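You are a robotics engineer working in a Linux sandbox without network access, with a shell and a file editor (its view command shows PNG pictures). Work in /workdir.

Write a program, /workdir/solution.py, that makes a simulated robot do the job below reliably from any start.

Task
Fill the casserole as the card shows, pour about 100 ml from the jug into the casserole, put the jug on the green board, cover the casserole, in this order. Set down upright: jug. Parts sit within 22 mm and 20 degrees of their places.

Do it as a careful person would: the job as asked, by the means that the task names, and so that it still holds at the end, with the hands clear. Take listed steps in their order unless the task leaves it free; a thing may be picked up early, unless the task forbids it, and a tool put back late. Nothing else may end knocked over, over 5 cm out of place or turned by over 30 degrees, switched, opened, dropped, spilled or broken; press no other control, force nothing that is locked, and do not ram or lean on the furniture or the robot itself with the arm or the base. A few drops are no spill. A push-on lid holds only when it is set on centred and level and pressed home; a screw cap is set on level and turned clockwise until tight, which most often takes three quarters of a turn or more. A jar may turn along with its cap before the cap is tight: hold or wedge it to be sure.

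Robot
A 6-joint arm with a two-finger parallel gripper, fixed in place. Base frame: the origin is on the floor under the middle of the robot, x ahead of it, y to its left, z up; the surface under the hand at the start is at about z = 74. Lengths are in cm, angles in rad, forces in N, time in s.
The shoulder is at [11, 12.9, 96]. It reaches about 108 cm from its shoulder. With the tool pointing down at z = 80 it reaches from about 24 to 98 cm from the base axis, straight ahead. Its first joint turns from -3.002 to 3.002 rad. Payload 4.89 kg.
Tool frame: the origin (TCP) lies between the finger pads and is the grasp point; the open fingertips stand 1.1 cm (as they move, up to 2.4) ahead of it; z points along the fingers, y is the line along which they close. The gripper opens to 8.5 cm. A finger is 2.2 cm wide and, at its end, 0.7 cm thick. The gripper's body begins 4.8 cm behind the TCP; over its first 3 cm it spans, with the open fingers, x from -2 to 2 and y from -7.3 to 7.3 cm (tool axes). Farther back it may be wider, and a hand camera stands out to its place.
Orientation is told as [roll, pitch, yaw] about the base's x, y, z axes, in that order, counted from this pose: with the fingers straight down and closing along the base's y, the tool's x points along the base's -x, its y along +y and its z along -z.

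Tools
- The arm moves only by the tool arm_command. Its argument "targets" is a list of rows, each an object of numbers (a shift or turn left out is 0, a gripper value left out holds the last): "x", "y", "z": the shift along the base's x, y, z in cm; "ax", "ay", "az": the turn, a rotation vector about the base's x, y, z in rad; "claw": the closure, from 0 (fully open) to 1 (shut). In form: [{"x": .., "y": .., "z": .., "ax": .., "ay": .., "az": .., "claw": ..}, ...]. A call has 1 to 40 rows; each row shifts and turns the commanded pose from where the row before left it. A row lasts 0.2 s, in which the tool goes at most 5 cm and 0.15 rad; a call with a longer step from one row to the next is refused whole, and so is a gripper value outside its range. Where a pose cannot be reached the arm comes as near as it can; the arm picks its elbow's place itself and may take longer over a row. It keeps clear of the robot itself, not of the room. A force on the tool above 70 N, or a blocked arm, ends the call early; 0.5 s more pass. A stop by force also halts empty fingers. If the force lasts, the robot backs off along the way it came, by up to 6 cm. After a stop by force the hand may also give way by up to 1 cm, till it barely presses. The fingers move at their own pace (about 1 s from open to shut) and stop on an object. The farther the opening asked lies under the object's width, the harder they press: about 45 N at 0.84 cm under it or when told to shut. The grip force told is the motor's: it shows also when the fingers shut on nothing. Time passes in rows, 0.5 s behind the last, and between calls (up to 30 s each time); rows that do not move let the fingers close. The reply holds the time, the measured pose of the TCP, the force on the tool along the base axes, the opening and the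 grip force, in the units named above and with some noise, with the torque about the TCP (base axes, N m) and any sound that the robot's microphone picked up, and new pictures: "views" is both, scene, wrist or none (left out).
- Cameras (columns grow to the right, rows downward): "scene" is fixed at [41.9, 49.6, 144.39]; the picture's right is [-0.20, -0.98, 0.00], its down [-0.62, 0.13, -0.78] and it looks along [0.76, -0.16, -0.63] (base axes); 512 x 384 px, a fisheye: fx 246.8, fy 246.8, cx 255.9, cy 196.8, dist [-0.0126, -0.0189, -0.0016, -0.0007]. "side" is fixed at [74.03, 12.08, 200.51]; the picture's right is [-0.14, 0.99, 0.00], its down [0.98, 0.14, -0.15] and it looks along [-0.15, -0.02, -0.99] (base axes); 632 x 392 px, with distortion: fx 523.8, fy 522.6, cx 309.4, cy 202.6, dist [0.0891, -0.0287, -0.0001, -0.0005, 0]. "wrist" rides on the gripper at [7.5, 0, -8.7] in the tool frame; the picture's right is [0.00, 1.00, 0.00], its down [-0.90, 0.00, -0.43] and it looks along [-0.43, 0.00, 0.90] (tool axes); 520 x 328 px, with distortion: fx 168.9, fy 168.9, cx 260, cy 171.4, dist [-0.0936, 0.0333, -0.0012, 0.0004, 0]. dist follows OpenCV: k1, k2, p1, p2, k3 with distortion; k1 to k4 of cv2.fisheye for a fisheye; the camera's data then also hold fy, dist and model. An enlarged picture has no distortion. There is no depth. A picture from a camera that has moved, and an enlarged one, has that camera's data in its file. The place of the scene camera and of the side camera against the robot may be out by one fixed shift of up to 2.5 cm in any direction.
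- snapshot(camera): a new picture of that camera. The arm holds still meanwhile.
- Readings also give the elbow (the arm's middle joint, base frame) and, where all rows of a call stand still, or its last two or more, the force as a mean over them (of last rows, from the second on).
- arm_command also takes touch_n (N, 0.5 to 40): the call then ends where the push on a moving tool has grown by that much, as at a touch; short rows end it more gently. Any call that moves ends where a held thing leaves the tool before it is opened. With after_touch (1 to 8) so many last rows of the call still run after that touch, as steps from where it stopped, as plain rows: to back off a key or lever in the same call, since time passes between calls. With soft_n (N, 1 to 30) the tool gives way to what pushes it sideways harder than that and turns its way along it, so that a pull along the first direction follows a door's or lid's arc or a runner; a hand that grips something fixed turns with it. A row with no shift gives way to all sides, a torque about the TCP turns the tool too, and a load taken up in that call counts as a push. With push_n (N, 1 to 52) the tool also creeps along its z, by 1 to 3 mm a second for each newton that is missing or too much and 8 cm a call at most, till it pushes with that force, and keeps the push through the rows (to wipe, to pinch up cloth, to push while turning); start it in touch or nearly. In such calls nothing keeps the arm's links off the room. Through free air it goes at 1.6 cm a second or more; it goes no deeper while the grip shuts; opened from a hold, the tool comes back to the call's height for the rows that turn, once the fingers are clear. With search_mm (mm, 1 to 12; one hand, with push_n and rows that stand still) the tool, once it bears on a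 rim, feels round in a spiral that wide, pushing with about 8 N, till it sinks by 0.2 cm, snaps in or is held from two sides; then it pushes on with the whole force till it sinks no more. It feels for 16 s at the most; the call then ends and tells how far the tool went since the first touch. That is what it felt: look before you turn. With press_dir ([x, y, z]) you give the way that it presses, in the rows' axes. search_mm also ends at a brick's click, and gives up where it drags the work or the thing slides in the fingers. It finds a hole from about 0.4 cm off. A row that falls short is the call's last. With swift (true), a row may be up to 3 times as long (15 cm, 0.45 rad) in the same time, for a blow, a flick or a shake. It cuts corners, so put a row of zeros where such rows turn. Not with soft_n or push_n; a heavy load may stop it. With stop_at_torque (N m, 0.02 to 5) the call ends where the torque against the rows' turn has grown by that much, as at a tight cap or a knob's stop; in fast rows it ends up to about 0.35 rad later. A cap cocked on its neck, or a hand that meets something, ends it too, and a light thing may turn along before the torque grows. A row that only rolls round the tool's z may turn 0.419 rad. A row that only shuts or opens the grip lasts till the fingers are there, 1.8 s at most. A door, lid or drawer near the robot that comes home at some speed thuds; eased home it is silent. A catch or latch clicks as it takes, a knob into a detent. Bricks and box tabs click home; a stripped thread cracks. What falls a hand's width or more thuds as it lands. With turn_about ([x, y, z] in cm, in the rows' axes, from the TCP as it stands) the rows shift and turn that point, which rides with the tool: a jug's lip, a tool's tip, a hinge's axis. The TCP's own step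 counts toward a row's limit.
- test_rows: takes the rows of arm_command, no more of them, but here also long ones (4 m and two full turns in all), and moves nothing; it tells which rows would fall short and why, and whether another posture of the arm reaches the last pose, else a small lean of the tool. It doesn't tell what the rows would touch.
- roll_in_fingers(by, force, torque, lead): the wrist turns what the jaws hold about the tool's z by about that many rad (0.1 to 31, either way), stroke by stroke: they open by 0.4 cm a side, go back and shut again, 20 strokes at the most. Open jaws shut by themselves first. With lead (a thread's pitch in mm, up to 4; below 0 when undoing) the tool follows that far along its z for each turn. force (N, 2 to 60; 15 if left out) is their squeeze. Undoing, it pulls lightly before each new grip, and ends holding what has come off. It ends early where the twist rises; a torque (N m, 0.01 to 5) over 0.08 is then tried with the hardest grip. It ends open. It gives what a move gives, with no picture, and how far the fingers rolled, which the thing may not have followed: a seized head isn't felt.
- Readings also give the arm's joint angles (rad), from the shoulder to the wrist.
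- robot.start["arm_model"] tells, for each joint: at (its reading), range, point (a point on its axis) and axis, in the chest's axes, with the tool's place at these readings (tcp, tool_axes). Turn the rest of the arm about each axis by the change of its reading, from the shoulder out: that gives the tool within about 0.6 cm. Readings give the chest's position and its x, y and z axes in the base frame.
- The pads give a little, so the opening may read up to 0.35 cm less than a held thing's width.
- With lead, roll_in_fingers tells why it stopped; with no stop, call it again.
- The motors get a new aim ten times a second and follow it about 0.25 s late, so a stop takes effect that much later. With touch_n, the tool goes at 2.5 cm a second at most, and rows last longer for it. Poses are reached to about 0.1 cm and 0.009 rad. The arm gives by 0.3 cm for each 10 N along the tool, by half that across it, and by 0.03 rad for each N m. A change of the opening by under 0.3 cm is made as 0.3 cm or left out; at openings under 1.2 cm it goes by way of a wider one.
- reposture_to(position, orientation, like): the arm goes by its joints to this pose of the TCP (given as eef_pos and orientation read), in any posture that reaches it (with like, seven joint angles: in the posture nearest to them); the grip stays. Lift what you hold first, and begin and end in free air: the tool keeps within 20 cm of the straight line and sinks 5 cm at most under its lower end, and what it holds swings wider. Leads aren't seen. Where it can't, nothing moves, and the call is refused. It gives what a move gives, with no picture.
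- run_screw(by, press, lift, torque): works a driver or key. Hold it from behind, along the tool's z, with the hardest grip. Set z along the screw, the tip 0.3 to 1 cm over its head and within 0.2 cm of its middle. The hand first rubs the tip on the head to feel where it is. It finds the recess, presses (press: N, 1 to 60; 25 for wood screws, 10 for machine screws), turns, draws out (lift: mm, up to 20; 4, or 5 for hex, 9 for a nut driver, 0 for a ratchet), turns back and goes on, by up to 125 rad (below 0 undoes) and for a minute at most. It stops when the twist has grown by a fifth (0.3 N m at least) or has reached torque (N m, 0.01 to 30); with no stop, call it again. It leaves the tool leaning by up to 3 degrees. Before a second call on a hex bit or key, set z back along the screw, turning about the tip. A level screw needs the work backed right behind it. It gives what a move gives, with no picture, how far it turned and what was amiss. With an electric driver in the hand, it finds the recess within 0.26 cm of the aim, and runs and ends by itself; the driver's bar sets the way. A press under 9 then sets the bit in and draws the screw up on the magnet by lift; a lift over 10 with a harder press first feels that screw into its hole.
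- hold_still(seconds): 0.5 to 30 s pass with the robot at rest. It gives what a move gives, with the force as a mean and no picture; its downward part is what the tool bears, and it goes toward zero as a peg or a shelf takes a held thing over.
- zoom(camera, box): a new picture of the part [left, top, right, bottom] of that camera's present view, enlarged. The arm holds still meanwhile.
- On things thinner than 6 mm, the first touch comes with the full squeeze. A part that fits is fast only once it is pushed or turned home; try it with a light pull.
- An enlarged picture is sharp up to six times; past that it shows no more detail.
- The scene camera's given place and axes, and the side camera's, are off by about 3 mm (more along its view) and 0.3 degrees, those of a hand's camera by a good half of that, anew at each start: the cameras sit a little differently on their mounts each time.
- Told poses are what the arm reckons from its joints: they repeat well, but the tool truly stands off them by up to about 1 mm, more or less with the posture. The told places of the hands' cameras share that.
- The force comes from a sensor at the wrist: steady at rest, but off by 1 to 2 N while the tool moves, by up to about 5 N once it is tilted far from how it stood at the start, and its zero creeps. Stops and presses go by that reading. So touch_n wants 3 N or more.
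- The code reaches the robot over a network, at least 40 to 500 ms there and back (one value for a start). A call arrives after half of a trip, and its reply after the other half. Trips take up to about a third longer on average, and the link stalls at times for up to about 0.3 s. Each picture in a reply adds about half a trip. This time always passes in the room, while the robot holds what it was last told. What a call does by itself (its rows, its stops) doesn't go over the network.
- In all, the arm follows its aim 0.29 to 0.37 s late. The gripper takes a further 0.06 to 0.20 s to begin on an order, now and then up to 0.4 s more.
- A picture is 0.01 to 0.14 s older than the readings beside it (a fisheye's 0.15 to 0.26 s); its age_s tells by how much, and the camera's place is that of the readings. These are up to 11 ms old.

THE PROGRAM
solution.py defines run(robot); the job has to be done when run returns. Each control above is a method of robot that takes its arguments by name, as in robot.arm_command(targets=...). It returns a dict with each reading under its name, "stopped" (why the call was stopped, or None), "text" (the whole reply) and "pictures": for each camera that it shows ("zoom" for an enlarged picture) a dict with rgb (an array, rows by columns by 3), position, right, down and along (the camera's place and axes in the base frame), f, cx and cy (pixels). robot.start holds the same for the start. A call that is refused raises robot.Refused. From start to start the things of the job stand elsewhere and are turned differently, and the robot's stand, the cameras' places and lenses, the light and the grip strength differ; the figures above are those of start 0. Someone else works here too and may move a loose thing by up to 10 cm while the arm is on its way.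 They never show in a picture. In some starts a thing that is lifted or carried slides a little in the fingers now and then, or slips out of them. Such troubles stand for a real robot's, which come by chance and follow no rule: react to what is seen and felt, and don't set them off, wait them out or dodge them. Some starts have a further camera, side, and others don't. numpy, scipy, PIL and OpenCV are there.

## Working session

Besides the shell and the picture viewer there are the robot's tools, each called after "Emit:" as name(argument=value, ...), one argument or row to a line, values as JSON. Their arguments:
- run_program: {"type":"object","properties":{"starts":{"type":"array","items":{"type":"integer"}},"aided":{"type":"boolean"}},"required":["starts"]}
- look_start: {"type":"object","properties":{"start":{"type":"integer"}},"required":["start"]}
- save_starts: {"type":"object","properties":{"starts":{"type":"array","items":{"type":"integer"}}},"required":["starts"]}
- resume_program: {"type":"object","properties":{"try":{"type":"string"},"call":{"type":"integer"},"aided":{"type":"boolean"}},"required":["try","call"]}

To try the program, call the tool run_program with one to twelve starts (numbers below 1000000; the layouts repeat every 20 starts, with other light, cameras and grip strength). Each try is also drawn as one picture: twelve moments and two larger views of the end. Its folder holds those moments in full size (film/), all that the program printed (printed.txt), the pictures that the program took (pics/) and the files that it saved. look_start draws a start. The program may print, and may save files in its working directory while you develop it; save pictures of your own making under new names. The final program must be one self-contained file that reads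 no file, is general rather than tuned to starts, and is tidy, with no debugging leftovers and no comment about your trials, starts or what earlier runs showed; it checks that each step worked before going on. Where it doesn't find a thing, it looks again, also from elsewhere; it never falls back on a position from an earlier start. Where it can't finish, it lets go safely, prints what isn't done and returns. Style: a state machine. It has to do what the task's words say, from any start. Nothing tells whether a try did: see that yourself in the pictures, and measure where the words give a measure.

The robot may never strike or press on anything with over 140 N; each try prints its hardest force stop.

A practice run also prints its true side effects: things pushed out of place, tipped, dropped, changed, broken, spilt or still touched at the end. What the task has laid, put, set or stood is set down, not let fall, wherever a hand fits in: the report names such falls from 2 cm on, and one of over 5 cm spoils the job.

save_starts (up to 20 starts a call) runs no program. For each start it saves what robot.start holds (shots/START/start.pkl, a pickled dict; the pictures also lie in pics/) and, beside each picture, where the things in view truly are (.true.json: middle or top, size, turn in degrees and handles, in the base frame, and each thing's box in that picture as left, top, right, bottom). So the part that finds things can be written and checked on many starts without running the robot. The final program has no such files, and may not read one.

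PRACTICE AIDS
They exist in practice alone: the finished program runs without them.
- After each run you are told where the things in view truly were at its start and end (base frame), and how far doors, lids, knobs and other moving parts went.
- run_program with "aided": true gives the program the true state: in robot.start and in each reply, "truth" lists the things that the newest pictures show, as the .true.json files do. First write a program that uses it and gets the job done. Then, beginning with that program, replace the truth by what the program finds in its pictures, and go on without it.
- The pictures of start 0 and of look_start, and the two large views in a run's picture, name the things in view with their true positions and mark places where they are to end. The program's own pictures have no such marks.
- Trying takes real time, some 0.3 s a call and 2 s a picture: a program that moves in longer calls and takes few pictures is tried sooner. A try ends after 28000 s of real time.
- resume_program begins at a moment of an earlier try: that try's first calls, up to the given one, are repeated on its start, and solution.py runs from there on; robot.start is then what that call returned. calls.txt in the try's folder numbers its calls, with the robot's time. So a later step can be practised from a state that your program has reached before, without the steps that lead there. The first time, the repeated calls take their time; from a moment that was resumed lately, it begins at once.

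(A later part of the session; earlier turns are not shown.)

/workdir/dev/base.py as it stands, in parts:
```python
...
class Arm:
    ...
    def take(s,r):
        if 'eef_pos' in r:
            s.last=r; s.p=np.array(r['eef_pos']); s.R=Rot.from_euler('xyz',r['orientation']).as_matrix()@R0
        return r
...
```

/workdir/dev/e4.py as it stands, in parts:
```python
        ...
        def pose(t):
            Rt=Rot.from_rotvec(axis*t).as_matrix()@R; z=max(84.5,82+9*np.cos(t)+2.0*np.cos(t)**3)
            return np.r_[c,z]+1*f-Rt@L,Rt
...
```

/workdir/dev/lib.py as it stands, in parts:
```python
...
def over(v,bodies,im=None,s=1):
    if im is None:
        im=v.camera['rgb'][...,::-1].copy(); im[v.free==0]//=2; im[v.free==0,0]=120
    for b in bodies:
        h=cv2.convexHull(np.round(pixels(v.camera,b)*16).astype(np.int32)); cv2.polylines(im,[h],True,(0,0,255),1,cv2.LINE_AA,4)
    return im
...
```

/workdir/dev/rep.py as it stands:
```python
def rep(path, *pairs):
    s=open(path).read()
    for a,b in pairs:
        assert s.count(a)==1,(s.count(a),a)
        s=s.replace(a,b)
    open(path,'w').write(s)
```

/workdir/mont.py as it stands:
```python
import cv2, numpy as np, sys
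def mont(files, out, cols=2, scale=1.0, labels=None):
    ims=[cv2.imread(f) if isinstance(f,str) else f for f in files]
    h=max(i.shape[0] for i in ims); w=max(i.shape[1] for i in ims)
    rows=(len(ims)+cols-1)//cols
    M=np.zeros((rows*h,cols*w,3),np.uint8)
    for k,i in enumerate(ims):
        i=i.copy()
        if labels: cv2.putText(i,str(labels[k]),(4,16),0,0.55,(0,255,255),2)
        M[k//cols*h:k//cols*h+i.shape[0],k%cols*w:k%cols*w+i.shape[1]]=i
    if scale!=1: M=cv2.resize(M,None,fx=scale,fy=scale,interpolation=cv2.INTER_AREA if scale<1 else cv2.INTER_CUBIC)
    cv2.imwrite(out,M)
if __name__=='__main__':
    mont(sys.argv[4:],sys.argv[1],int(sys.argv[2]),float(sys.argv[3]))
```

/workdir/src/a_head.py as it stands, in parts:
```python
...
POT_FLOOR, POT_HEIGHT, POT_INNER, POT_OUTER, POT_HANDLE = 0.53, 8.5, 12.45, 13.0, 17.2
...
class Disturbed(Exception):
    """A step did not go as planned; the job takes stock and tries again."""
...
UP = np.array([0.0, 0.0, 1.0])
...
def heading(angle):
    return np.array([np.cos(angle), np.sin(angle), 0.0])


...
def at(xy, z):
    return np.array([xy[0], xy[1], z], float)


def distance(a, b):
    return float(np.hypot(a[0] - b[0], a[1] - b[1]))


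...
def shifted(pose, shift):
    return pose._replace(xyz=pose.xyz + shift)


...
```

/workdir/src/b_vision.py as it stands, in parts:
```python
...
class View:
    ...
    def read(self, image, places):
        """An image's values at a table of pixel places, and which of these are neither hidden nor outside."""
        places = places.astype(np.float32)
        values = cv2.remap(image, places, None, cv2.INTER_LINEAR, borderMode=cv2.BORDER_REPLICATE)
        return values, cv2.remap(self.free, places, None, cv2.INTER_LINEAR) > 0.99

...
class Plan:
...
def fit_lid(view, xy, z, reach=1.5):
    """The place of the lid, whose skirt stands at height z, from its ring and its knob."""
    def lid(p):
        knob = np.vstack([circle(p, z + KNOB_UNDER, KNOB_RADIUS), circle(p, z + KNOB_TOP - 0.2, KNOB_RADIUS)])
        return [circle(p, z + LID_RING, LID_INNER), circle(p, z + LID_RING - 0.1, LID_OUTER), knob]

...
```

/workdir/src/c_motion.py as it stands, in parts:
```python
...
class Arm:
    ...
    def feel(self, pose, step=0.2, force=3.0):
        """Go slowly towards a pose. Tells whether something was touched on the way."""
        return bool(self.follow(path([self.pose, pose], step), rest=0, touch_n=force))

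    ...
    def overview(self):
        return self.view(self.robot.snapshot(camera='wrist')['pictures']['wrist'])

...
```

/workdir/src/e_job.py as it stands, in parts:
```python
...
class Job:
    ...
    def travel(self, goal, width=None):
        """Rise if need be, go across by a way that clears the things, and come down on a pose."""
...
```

```bash
cd /workdir && sed -n 350,690p src/e_job.py; cat dev/tail.py; cat mk.sh; ls dev
```

```text
        self.held = kind
        self.failed.pop()
        arm.move(self.aloft(move.take), step=3)
        self.keep_hold()
        return self.decide

    def lower_piece(self, put):
        """Lower what is held until it touches down. Tells how much too high that was."""
        arm = self.arm
        arm.move(shifted(put, (height(self.held) + 0.7) * UP), step=3.5)
        for _ in range(2):
            arm.feel(shifted(put, -1.0 * UP), step=0.28)
            self.keep_hold()
            if arm.pose.xyz[2] < put.xyz[2] + 0.5:
                break
        return arm.pose.xyz[2] - put.xyz[2]

    def release_piece(self):
        arm = self.arm
        arm.grip(max(arm.width + 0.7, 2 * self.held.half[1] + RELEASE))
        self.held = None
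        arm.move(self.aloft(arm.pose), step=3.5)

    def place_piece(self):
        arm, room, place = self.arm, self.room, self.missing()[0]
        self.attempt(f'place {name_of(place)}', 10)
        plan = plan_place(arm, room, room.goal(place), self.taken)
        if not plan:
            raise Unfinished(f'the place of {name_of(place)} is out of reach')
        put = plan[1]
        self.travel(self.aloft(put))
        self.keep_hold()
        if not self.casserole_in_place():
            return self.find_casserole
        if self.lower_piece(put) > 1.7:
            self.move = plan_aside(arm, room, self.move) or self.move._replace(put=self.taken)
            self.counted = False
            if place.kind in TUMBLERS:
                room.loose.append(room.goal(place)._replace(tilt=None))
            raise Disturbed(f'something is in the way of {name_of(place)}')
        self.release_piece()
        room.filled.append(place)
        return self.check_piece

    def set_aside(self):
        """Put the piece down on the board, and roll it there if the swing of the hand has not set it upright."""
        arm, move = self.arm, self.move
        self.attempt('set the pieces aside', 40)
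        self.travel(self.aloft(move.put))
        self.keep_hold()
        self.lower_piece(move.put)
        if move.drag:
            pressed = shifted(arm.pose, -0.45 * UP)
            arm.move(pressed, shifted(pressed, move.drag * heading(pressed.yaw)), step=0.3)
        self.release_piece()
        self.counted = False
        return self.decide

    def check_piece(self):
        room = self.room
        view = self.arm.look(circle(room.pot.xy, room.table + 2, 12))
        if not self.in_place(view, room.filled[-1]):
            self.look_into_casserole()
        return self.decide

    def inspect_filling(self):
        self.attempt('get the filling right', 5)
        self.room.loose = []
        self.look_into_casserole()
        if not self.missing():
            self.survey_board()
            self.inspected = True
        return self.decide

    # ------------------------------------------------------------ pouring

    def search_jug_and_lid(self):
        arm, room = self.arm, self.room
        for view in self.lookouts((-15, -8), (0, -18), (-30, -12), (25, -12)):
            for xy in spot_lid(view, room.table):
                lid = room.lid or fit_lid(arm.look(circle(xy, room.table + 2, 17)), xy, room.table)
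                room.lid = lid if lid.quality > 0.7 else None
            taken = [(room.pot.xy, POT_OUTER + 2)] + ([(room.lid.xy, LID_OUTER + 2)] if room.lid else [])
            for xy in spot_jug(view, room.table, taken):
                jug = room.jug or fit_wine(arm.look(circle(xy, room.table + 4, 10)), xy, room.table)
                room.jug = jug if jug.quality > 0.6 and not room.on_card(jug.xy) else None
            if room.jug and room.lid:
                break
        return self.decide

    def measure_jug(self, aside=0.0):
        """Take the jug's place and the direction of its handle from above. Tells whether it was there."""
        arm, room = self.arm, self.room
        xy, z = room.jug.xy, room.ground(BEEF, room.jug.xy)
        self.look_from(xy, 27, 0, -0.2, arm.azimuth(xy) + aside)
        view = arm.look(circle(xy, z + 8, 8))
        jug = fit_jug(view, fit_jug(view, xy, z, 2.5).xy, z)
        room.jug = jug if jug.quality > 0.6 else None
        return bool(room.jug)

    def take_jug(self):
        arm, room = self.arm, self.room
        tries = self.attempt('find and take the jug', 14)
        if not room.jug or not self.measure_jug(0.5 * (tries % 3 - 1) * (tries > 2)):
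            return self.search_jug_and_lid
        jug = room.jug
        take = plan_jug_grasp(arm, room, jug.xy, jug.z, [jug.yaw + np.pi], np.radians([45, 37, 29, 20]))
        if not take:
            raise Unfinished('there is no room to take the jug')
        self.travel(self.aloft(backed_off(take, 9)))
        for length in (9, 6, 3, 0):
            pose = backed_off(take, length)
            if length == 9:
                arm.move(pose, step=2.5)
            elif arm.feel(pose, step=0.5) and np.linalg.norm(arm.pose.xyz - pose.xyz) > 0.5:
                self.leave_jug()
                raise Disturbed('the fingers met something on the way to the jug')
            view = arm.look(np.vstack([circle(jug.xy, jug.z + rise, 5) for rise in (-1, JUG_HEIGHT + 1)]))
            seen = fit_wine(view, jug.xy, jug.z)
            if seen.quality < 0.45 or distance(seen.xy, jug.xy) > 1:
                self.leave_jug()
                raise Disturbed('the jug is no longer where it was')
            self.levels.append(wine_level(view, jug.xy, jug.z, 0.5)[1])
        arm.grip(2 * JUG_OUTER - 1.2)
        if not arm.holds() or abs(arm.width - 2 * JUG_OUTER) > 0.5:
            self.leave_jug()
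            raise Disturbed('the fingers did not close on the jug')
        self.held, self.taken, self.sag, room.jug = 'jug', take, 0.0, None
        arm.move(self.aloft(take), step=3, gently=True)
        self.keep_hold()
        return self.decide

    def leave_jug(self):
        self.arm.grip(self.arm.opening)
        self.held = None
        self.arm.move(backed_off(self.arm.pose, 9), step=2)

    def left_ml(self):
        return np.median([ml for ml in self.levels if ml is not None])

    def read_held_jug(self):
        """Take the wine's level and how far the jug has slid."""
        arm = self.arm
        foot = arm.pose.xyz[2] - JUG_GRIP
        view = arm.look(np.vstack([circle(arm.pose.xyz, foot + rise, 4) for rise in (-3, JUG_HEIGHT)]))
        seen, ml = wine_level(view, arm.pose.xyz[:2], foot - self.sag, 1.8)
        self.sag = foot - seen
        self.levels.append(ml)

    def gauge_wine(self):
        """From well above the casserole: see that it is still there and how much wine is left to pour."""
        arm, room = self.arm, self.room
        tries = self.attempt('pour the wine', 12)
        upright = plan_pour(arm, room, self.taken, self.sag)
        if not upright:
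            raise Unfinished('there is no room to pour')
        back = (10 + 3 * (tries % 3)) * heading(upright.yaw)
        self.travel(upright._replace(xyz=at(room.pot.xy, room.table + POT_HEIGHT + 19) - back))
        self.keep_hold()
        self.read_held_jug()
        pot = track_pot(arm.overview(), room.pot)
        if not pot or distance(pot.xy, room.pot.xy) > 1.5:
            room.pot = pot or room.pot
            return self.gauge_wine
        clear = [ml for ml in self.levels if ml is not None]
        if not clear or len(self.levels) < 4 and (len(clear) < 2 or np.ptp(clear) > 7):
            return self.gauge_wine
        self.first_ml = self.first_ml or self.left_ml()
        self.poured = self.first_ml - self.left_ml() > POUR_ML - 6 or self.tilt >= MOST_TILT
        return self.put_jug if self.poured else self.pour

    def pour(self):
        """Tilt the jug as far as leaves the right amount in it, and bring it back."""
        arm, room = self.arm, self.room
        upright = plan_pour(arm, room, self.taken, self.sag)
        left, aim = self.left_ml(), max(self.first_ml - POUR_ML, 0)
        lag = left - jug_holds(self.tilt) if self.tilt else 5.0
        start, most = max(tilt_for(left) - 0.12, 0), tilt_for(aim - lag)

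        def tilts(first, last, step):
            count = int(abs(last - first) / step) + 2
            return [pouring(room, upright, self.sag, tilt) for tilt in np.linspace(first, last, count)]

        self.travel(pouring(room, upright, self.sag, 0))
        stopped = arm.follow(tilts(0, start, 0.06) + tilts(start, most, 0.018), rest=6)
        self.tilt, self.levels = (upright.pitch - arm.pose.pitch, []) if stopped else (most, [aim])
        stopped = arm.follow(tilts(self.tilt, 0, 0.08), rest=3) or stopped
        if stopped:
            raise Disturbed(f'the pour was cut short ({stopped})')
        self.keep_hold()
        return self.gauge_wine

    def put_jug(self):
        arm, room = self.arm, self.room
        self.attempt('put the jug on the board', 6)
        put = plan_jug_grasp(arm, room, room.board.xy, room.board.z, np.radians(np.arange(0, 360, 15)), [self.taken.pitch])
        if not put:
            raise Unfinished('there is no room to put the jug on the board')
        lookouts = [shifted(put, 20 * UP - back * heading(put.yaw)) for back in (18, 14, 10, 5)]
        self.travel(next(filter(self.clear, lookouts), self.aloft(put)))
        self.keep_hold()
        board = track_board(arm.overview(), room.board)
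        if board and distance(board.xy, room.board.xy) > 1.5:
            room.board = board
            return self.put_jug
        self.travel(self.aloft(put))
        self.read_held_jug()
        arm.move(shifted(put, (max(self.sag, 0) + 1.5) * UP), step=3, gently=True)
        if not arm.feel(shifted(put, -1.5 * UP)):
            raise Disturbed('the jug did not touch down')
        room.jug = Spot(room.board.xy, room.board.z, put.yaw + np.pi, 1.0)
        self.leave_jug()
        return self.check_jug

    def check_jug(self):
        """The jug is to stand upright in the middle of the board."""
        arm, room = self.arm, self.room
        xy, z = room.jug.xy, room.jug.z
        jug = fit_wine(arm.look(np.vstack([circle(xy, z + rise, 5) for rise in (-1, JUG_HEIGHT + 1)])), xy, z)
        self.survey_board()
        self.jug_put = jug.quality > 0.45 and distance(jug.xy, room.board.xy) < 1.8
        return self.decide

    # ------------------------------------------------------------ covering

    def take_lid(self):
        arm, room = self.arm, self.room
        self.attempt('find and take the lid', 12)
        if not room.lid:
            return self.search_jug_and_lid
        self.look_from(room.lid.xy, room.lid.z - room.table + 29, 4)
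        lid = fit_lid(arm.look(circle(room.lid.xy, room.lid.z + 2, 16)), room.lid.xy, room.lid.z)
        room.lid = lid if lid.quality > 0.7 else None
        if not room.lid:
            return self.search_jug_and_lid
        takes = (knob_pose(lid, arm.azimuth(lid.xy), lean) for lean in LEANS + (0.75,))
        take = next((take for take in takes if arm.reaches(take, shifted(take, 13 * UP))), None)
        if not take:
            raise Unfinished('the lid is out of reach')
        arm.move(shifted(take, 6 * UP), width=2 * KNOB_RADIUS + 2.5)
        for rise in (2.5, 0):
            seen = fit_lid(arm.overview(), lid.xy, lid.z)
            if seen.quality < 0.5 or distance(seen.xy, lid.xy) > 0.7:
                raise Disturbed('the lid is no longer where it was')
            if arm.feel(shifted(take, rise * UP), step=0.4) and arm.pose.xyz[2] > take.xyz[2] + rise + 0.5:
                raise Disturbed('the fingers met something over the knob')
        seen = fit_lid(arm.overview(), lid.xy, lid.z)
        arm.grip(2 * KNOB_RADIUS - 1.2)
        if not arm.holds() or abs(arm.width - 2 * KNOB_RADIUS) > 0.7:
            raise Disturbed('the fingers did not close on the knob')
        self.held, self.taken, room.lid = 'lid', take, None
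        arm.move(self.aloft(take), step=3, gently=True)
        self.keep_hold()
        return self.cover

    def cover(self):
        arm, room = self.arm, self.room
        tries = self.attempt('put the lid on', 8)
        seat = Spot(room.pot.xy, room.table + POT_HEIGHT - LID_SKIRT, 0.0, 1.0)
        put = knob_pose(seat, arm.azimuth(seat.xy), self.taken.pitch)
        self.travel(shifted(put, (7 + 2 * tries) * UP))
        self.keep_hold()
        pot = track_pot(arm.overview(), room.pot)
        if not pot or distance(pot.xy, room.pot.xy) > 1.0:
            room.pot = pot or room.pot
            return self.cover
        arm.move(shifted(put, 2.5 * UP), step=2.5, gently=True)
        arm.feel(shifted(put, -1.5 * UP), force=5)
        if arm.pose.xyz[2] > put.xyz[2] + 0.25:
            arm.press(10, search_mm=9)
        arm.grip(2 * KNOB_RADIUS + 2.5)
        self.held, room.lid = None, seat
        arm.move(shifted(put, 6 * UP), step=2.5)
        return self.check_lid

    def check_lid(self):
        arm, room = self.arm, self.room
        self.look_from(room.pot.xy, 40, 8)
        lid = fit_lid(arm.look(circle(room.pot.xy, room.lid.z, 19)), room.lid.xy, room.lid.z)
        self.covered = lid.quality > 0.7 and distance(lid.xy, room.pot.xy) < 0.7
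        return self.decide

    def finish(self):
        print(f'Done: filled, {self.first_ml - self.left_ml():.0f} ml poured, the jug on the board, the lid on.')

    # ------------------------------------------------------------ when things go wrong

    def recover(self):
        arm, room = self.arm, self.room
        self.attempt('go on after so many upsets', 50)
        if self.held and not arm.holds():
            below = Spot(arm.pose.xyz[:2], room.table, 0.0, 0.0)
            if self.held == 'jug':
                room.jug = below
            elif self.held == 'lid':
                room.lid = below._replace(z=room.table + (POT_HEIGHT - LID_SKIRT) * room.in_pot(below.xy))
            self.held = None
        if not self.held:
            arm.grip(arm.width + 0.8)
            self.counted = False
        arm.move(self.aloft(arm.pose), step=2.5)
        return self.decide

    def give_up(self, reason):
        """Put back what is held, take the hand clear and tell what is not done."""
        arm = self.arm
        steps = {'filling the casserole': self.inspected, 'pouring the wine': self.poured,
                 'putting the jug on the board': self.jug_put, 'covering the casserole': self.covered}
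        print(f'Stopped: {reason}. Not done: {", ".join(step for step, done in steps.items() if not done)}.')
        try:
            if self.held and arm.holds():
                self.travel(shifted(self.taken, 4 * UP))
                arm.feel(shifted(self.taken, -1.0 * UP), step=0.3)
            arm.grip(arm.width + 1.5)
            self.held = None
            arm.move(self.aloft(backed_off(arm.pose, 6)), step=2.5)
        except (Disturbed, self.arm.robot.Refused) as upset:
            print(f'The hand may not be clear: {upset}.')


def run(robot):
    job = Job(robot)
    state = job.decide
    try:
        while state:
            try:
                state = state()
            except Disturbed as upset:
                print(f'Trying again: {upset}.')
                state = job.recover
    except (Unfinished, robot.Refused) as reason:
        job.give_up(reason)


# ======== development tail
import pickle as _pk, sys as _sys, time as _time, traceback as _tb
np.set_printoptions(precision=2, suppress=True, linewidth=200)
_LOG, _S, _F = [], dict(t=0.0, truth=None, job=None, n=0), open('log.txt', 'w')
def _f(x):
    if isinstance(x, Piece): return '%s%s z%.2f y%.0f q%.2f%s' % (x.kind.name, np.array(x.xy), x.z, np.degrees(x.yaw), x.quality, ' T%.0f' % np.degrees(x.tilt) if x.tilt else '')
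    if isinstance(x, Spot): return '%s z%.2f y%s q%.2f' % (np.array(x.xy), x.z, None if x.yaw is None else round(np.degrees(x.yaw)), x.quality)
    if isinstance(x, Pose): return '%s y%.0f p%.0f r%.0f' % (x.xyz, *np.degrees(x[1:]))
    if isinstance(x, (list, tuple)): return '[' + ', '.join(map(_f, x)) + ']'
    if isinstance(x, float): return '%.2f' % x
    if isinstance(x, Kind): return x.name
    return str(x)
def _say(*a):
    print('%6.1f' % _S['t'], *[_f(x) for x in a], file=_F, flush=True)
def _wrapfn(name):
    f = globals()[name]
    def g(*a, **k):
        r = f(*a, **k)
        if _sys._getframe(1).f_code.co_name not in ('find_pieces', '<listcomp>', 'track_pot') or name in ('find_pieces', 'plan_detour'): _say('    ', name, '->', r)
        return r
    globals()[name] = g
for _n in ('spot_pot fit_pot find_card find_board fit_piece find_pieces spot_lid fit_lid spot_jug fit_wine fit_jug wine_level track_pot track_board fit_tumbled plan_detour').split():
    if _n in globals(): _wrapfn(_n)
_note, _view = Arm.note, Arm.view
def _note2(self, r):
    s = _note(self, r); _S['t'] = r['t']; _S['n'] += 1
    _say('  #', self.pose, 'w%.2f/%.2f %.1fN' % (self.width, getattr(self, 'asked', 0), self.squeeze), self.force, s or '', *[(k, r[k]) for k in r if 'sound' in k or 'hear' in k or 'micro' in k])
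    return s
def _view2(self, p):
    _LOG.append(dict(pic=dict(p, position=p['position'] + self.axes @ self.trim), xyz=self.pose.xyz, axes=self.axes, width=self.width, grey=self.grey, state=_S.get('state'), t=_S['t'], truth=_S['truth'], by=_sys._getframe(2).f_code.co_name))
    _say('   pic', len(_LOG) - 1, _LOG[-1]['by'])
    return _view(self, p)
Arm.note, Arm.view = _note2, _view2
class _Spy:
    def __init__(s, r): s._r = r
    def __getattr__(s, k):
        v = getattr(s._r, k)
        if k in ('zoom', 'snapshot'):
            def g(**kw):
                r = v(**kw); _S['truth'] = r.get('truth'); return r
            return g
        return v
def run(robot):
    job = Job(_Spy(robot)); state = job.decide
    if 'DEV' in globals(): state = DEV(job) or state
    try:
        while state:
            try:
                _S['state'] = state.__name__; _say('STATE', state.__name__)
                state = state()
            except Disturbed as upset:
                print('%.0f again: %s' % (_S['t'], upset)); _say('DISTURBED', upset)
                state = job.recover
    except (Unfinished, robot.Refused) as reason:
        _say('GIVEUP', reason); job.give_up(reason)
    except Exception:
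        _say(_tb.format_exc()); print(_tb.format_exc()[-400:])
    finally:
        r = job.room
        _pk.dump(dict(log=_LOG, room={k: (tuple(v) if v else None) for k, v in vars(r).items() if k in ('pot', 'card', 'board', 'jug', 'lid')}, table=r.table, trim=job.arm.trim), open('data.pkl', 'wb'))
#!/bin/bash
# mk.sh [final | extra dev file]
cd /workdir
if [ "$1" = final ]; then cat src/*.py > solution.py; else cat src/*.py dev/tail.py $1 > solution.py; fi
python -m py_compile solution.py && wc -l solution.py
an.py
base.py
e1.py
e2.py
e3.py
e4.py
lib.py
rep.py
t1.py
t10.py
t11.py
t12.py
t13.py
t14.py
t15.py
t16.py
t17.py
t18.py
t19.py
t2.py
t20.py
t21.py
t3.py
t4.py
t5.py
t6.py
t7.py
t8.py
t9.py
tail.py
tailog.sh
tr.py
x_firm.py
x_nofill.py
x_survey.py
x_tip.py
```

```bash
cd /workdir && cat dev/rep.py dev/x_tip.py dev/x_nofill.py dev/an.py && cat dev/lib.py | head -80
```

```text
def rep(path, *pairs):
    s=open(path).read()
    for a,b in pairs:
        assert s.count(a)==1,(s.count(a),a)
        s=s.replace(a,b)
    open(path,'w').write(s)
def DEV(job):
    arm, room = job.arm, job.room
    def truth(kind, xy):
        arm.overview()
        T = [t for t in _S['truth'] if kind.name.split()[-1] in t['name']]
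        t = min(T, key=lambda t: distance(t['centre'], xy)); return np.array(t['centre'][:2]), t
    def mv(kind, xy, z, yaw, p1, xy2, z2, yaw2, p2, drag=0, press=0.25, squeeze=None):
        take = pinch(Piece(kind, xy, z, 0, 1), yaw, np.radians(p1), 0)
        put = pinch(Piece(kind, xy2, z2, 0, 1), yaw2, np.radians(p2), 0)
        job.travel(job.aloft(take), 2 * kind.half[1] + 1.8); arm.move(shifted(take, 3.5 * UP), step=3); arm.move(take, step=1)
        arm.grip(2 * kind.half[1] - (squeeze or kind.squeeze)); w = arm.width, arm.squeeze
        arm.move(job.aloft(take), step=3); job.travel(job.aloft(put)); arm.move(shifted(put, 2 * UP), step=3)
        arm.feel(shifted(put, -UP), step=0.25); dz = arm.pose.xyz[2] - put.xyz[2]
        if drag:
            arm.move(shifted(arm.pose, -press * UP), step=0.5); f0 = arm.force.copy()
            arm.move(shifted(arm.pose, -drag * heading(yaw2)), step=0.3)
            print('   dragged', f0, arm.force, truth(kind, xy2)[1]['tilt'])
        else: print('   held', truth(kind, xy2)[1]['tilt'])
        arm.grip(arm.width + 1.5); arm.move(job.aloft(put), step=3)
        job.look_from(xy2, 25, 8)
        xy, t = truth(kind, xy2); print(kind.name, p1, p2, 'w%.2f %.0fN dz %.2f' % (*w, dz), t['centre'], t['tilt'], t['yaw'])
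        return xy, t
    def shots(xy, z, yaws, pot=False):
        for off in yaws:
            yaw = arm.azimuth(xy) + off
            for back, aside in ((0, 0), (11, 12), (11, -12), (-8, 0)):
                c = room.pot.xy * 0.6 + xy * 0.4 if pot else xy
                k = 0.7 if pot else 1
                p = arm.overhead(c + k * aside * heading(yaw + np.pi / 2)[:2], 74 + (25 if pot else 23), k * back, 0, yaw)
                job.travel(p, arm.opening); arm.look(circle(xy, z + 1.4, 4.5))
    def go():
        st = job.find_casserole
        while st != job.decide: st = st()
        job.survey_board()
        for r in (33, 30, 27):
            for z in (77.5,):
                p = Pose(at(arm.base + r * heading(-0.4), z), -0.4)
                rows = [dict(zip('xyz', map(float, at(p.xyz, 90) - arm.pose.xyz)), az=float(p.yaw - arm.pose.yaw)), dict(z=z - 90)]
                print(r, np.linalg.norm(arm.wrist(p)[0][2] - arm.base).round(1), arm.robot.test_rows(targets=rows)['text'][:150])
        S = np.array([54., -24.]); az = arm.azimuth(S); side = az - 1.57; T = room.table; B = T + BOARD_TOP
        for kind, xy0, yaw0, inpot in ((POTATO, (67.4, -34.8), np.radians(107 - 180), (66, 5)), (CHUNK, (69.1, -40.9), -0.5, (66, 20)), (SHALLOT, (75.2, -39.1), -0.5, (76, 12))):
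            xy, t = mv(kind, np.array(xy0), B, yaw0, 0, S, T, side, 0)
            shots(xy, T, (0, 0.9))
            xy, t = mv(kind, xy, T, side, -45, S, T, side, 45)
            shots(xy, T, (0, 0.8, -0.5))
            if kind is POTATO:
                for drag, press in ((2, 0.25), (3, 0.4), (3, 0.6)):
                    xy, t = mv(kind, xy, T, side, -58, S, T, side, 46, drag, press)
                    if t['tilt'] < 20: xy, t = mv(kind, xy, T, side, -45, S, T, side, 45)
            xy, t = mv(kind, xy, T, side, 0, np.array(inpot), T + POT_FLOOR, side + 0.6, 0)
            shots(xy, T + POT_FLOOR, (0, 0.8), True)
    def safe():
        try: go()
        except Disturbed as e: print(e)
    return safe
def DEV(job):
    job.missing=lambda: []
    job.look_into_casserole=lambda: None
# an.py RUN : compact account of each try of a run
import sys,re
exec(open('/workdir/dev/lib.py').read())
for path_ in sorted(glob.glob(f'/workdir/runs/{sys.argv[1]}*'),key=lambda p:int(p.split('start')[-1])):
    d=pickle.load(open(path_+'/data.pkl','rb')); L=d['log']; txt=open(path_+'/log.txt').read().split('\n')
    print('==',path_.split('/')[-1], 'end t', txt[-2][:7])
    seen=set()
    for i,e in enumerate(L):
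        for t in e['truth'] or []:
            if t['tilt']>12 and distance(t['centre'],e['xyz'])+abs(t['centre'][2]+2-e['xyz'][2])>4:
                key=(t['name'],round(t['centre'][0]),round(t['centre'][1]))
                if key not in seen: seen.add(key); print('   tilted: pic',i,'t%.0f'%e['t'],t['name'],t['centre'],'tilt',t['tilt'],'yaw',t['yaw'])
    for k,l in enumerate(txt):
        if 'DISTURBED' in l or 'GIVEUP' in l or 'Traceback' in l:
            prev=next(x for x in txt[k::-1] if '  # ' in x); st=next(x for x in txt[k::-1] if 'STATE' in x).split()[-1]
            print('  ',l[:75].replace('DISTURBED','!'),'|',st,prev[10:75])
    T=[e['truth'] for e in L if e['truth'] and len(e['truth'])>=16]
    if T and d['room']['pot']:
        T=T[-1]; pot=T[0]; r=Room(); r.pot=Spot(np.array(pot['centre'][:2]),74,np.radians(pot['yaw']),1); worst=[0,0,0]
        for t in T[1:]:
            k=KN[t['name']]; g=min((r.goal(p) for p in RECIPE if p.kind is k),key=lambda g:distance(g.xy,t['centre']))
            worst=np.maximum(worst,[distance(g.xy,t['centre']),abs(np.degrees(wrap(g.yaw-np.radians(t['yaw']),np.pi)))*k.oriented,t['tilt']])
        print('   worst piece: off %.1f cm, turn %.0f, tilt %.0f'%tuple(worst))
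import sys,pickle,json,glob,time; sys.path[:0]=['/workdir']
from mont import mont
exec(''.join(open(f).read() for f in sorted(glob.glob('/workdir/src/*.py'))))
np.set_printoptions(precision=2,suppress=True,linewidth=200)
def load(f):
    c=json.load(open(f[:-4]+'.json')); c['rgb']=cv2.imread(f)[...,::-1].copy()
    for k in ('position','right','down','along'): c[k]=np.array(c[k])
    return c
AX=np.array([[0,1,0],[-.9026,0,-.4304],[-.4304,0,.9026]]).T
def mkview(p,grey,w=8.5):
    R=np.array([p['right'],p['down'],p['along']]).T@AX.T
    return View(p,grey,p['position']-R@[7.5,0,-8.8],R,w)
def tablegrey(p,xy):
    v=mkview(p,[1,1,1]); pl=Plan(v,xy,74,24,0.5); m=pl.seen&(pl.apart(xy)>19)&(pl.apart((0,0))<np.hypot(*xy))
    return np.median(pl.draw(p['rgb'])[m],0)+4.
def over(v,bodies,im=None,s=1):
    if im is None:
        im=v.camera['rgb'][...,::-1].copy(); im[v.free==0]//=2; im[v.free==0,0]=120
    for b in bodies:
        h=cv2.convexHull(np.round(pixels(v.camera,b)*16).astype(np.int32)); cv2.polylines(im,[h],True,(0,0,255),1,cv2.LINE_AA,4)
    return im
KN={'seared beef joint':BEEF,'carrot chunk':CHUNK,'potato half':POTATO,'peeled shallot':SHALLOT,'carrot round':ROUND}
def views(run):
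    d=pickle.load(open(f'/workdir/runs/{run}/data.pkl','rb'))
    return d,[View(e['pic'],e['grey'],e['xyz'],e['axes'],e['width']) for e in d['log']]
def sheet(run,idx,out='v/a.png',cols=3,scale=1):
    d=pickle.load(open(f'/workdir/runs/{run}/data.pkl','rb'))['log']
    mont([cv2.resize(d[i]['pic']['rgb'][...,::-1],None,fx=(f:=min(520/d[i]['pic']['rgb'].shape[1],400/d[i]['pic']['rgb'].shape[0])),fy=f) for i in idx],out,cols,scale,labels=['%d %s'%(i,d[i]['by']) for i in idx])
    return d
class FakeRobot:
    def __init__(s,n): s.start=pickle.load(open(f'/workdir/shots/{n%20}/start.pkl','rb'))
def mkroom(run):
    d=pickle.load(open(f'/workdir/runs/{run}/data.pkl','rb')); r=Room(); r.table=d['table']
    for k,v in d['room'].items(): setattr(r,k,Spot(*v) if v else None)
    return Arm(FakeRobot(int(run.split('start')[-1]))),r
```

```bash
cd /workdir && cat > /tmp/p1.py <<'E'
exec(open('/workdir/dev/rep.py').read())
rep('/workdir/src/e_job.py',
("""        back = (10 + 3 * (tries % 3)) * heading(upright.yaw)
        self.travel(upright._replace(xyz=at(room.pot.xy, room.table + POT_HEIGHT + 19) - back))
""","""        over = upright._replace(xyz=at(room.pot.xy, room.table + POT_HEIGHT))
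        lookouts = [shifted(over, rise * UP - back * heading(over.yaw))
                    for rise in (19, 16, 13) for back in np.roll([10, 13, 16, 7], -tries)]
        self.travel(next(filter(self.clear, lookouts), upright))
"""),
("if board and distance(board.xy, room.board.xy) > 1.5:","if board and distance(board.xy, room.board.xy) > 2.0:"),
("""        for rise in (2.5, 0):
            seen = fit_lid(arm.overview(), lid.xy, lid.z)
            if seen.quality < 0.5 or distance(seen.xy, lid.xy) > 0.7:
                raise Disturbed('the lid is no longer where it was')
            if arm.feel(shifted(take, rise * UP), step=0.4) and arm.pose.xyz[2] > take.xyz[2] + rise + 0.5:
                raise Disturbed('the fingers met something over the knob')
        seen = fit_lid(arm.overview(), lid.xy, lid.z)
""","""        for rise in (6, 2.5, 0):
            if rise < 6 and arm.feel(shifted(take, rise * UP), step=0.4) and arm.pose.xyz[2] > take.xyz[2] + rise + 0.5:
                raise Disturbed('the fingers met something over the knob')
            seen = fit_lid(arm.overview(), lid.xy, lid.z)
            if seen.quality < 0.5 or distance(seen.xy, lid.xy) > 0.7:
                raise Disturbed('the lid is no longer where it was')
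"""))
E
python /tmp/p1.py && ./mk.sh
```

```text
1848 solution.py
```

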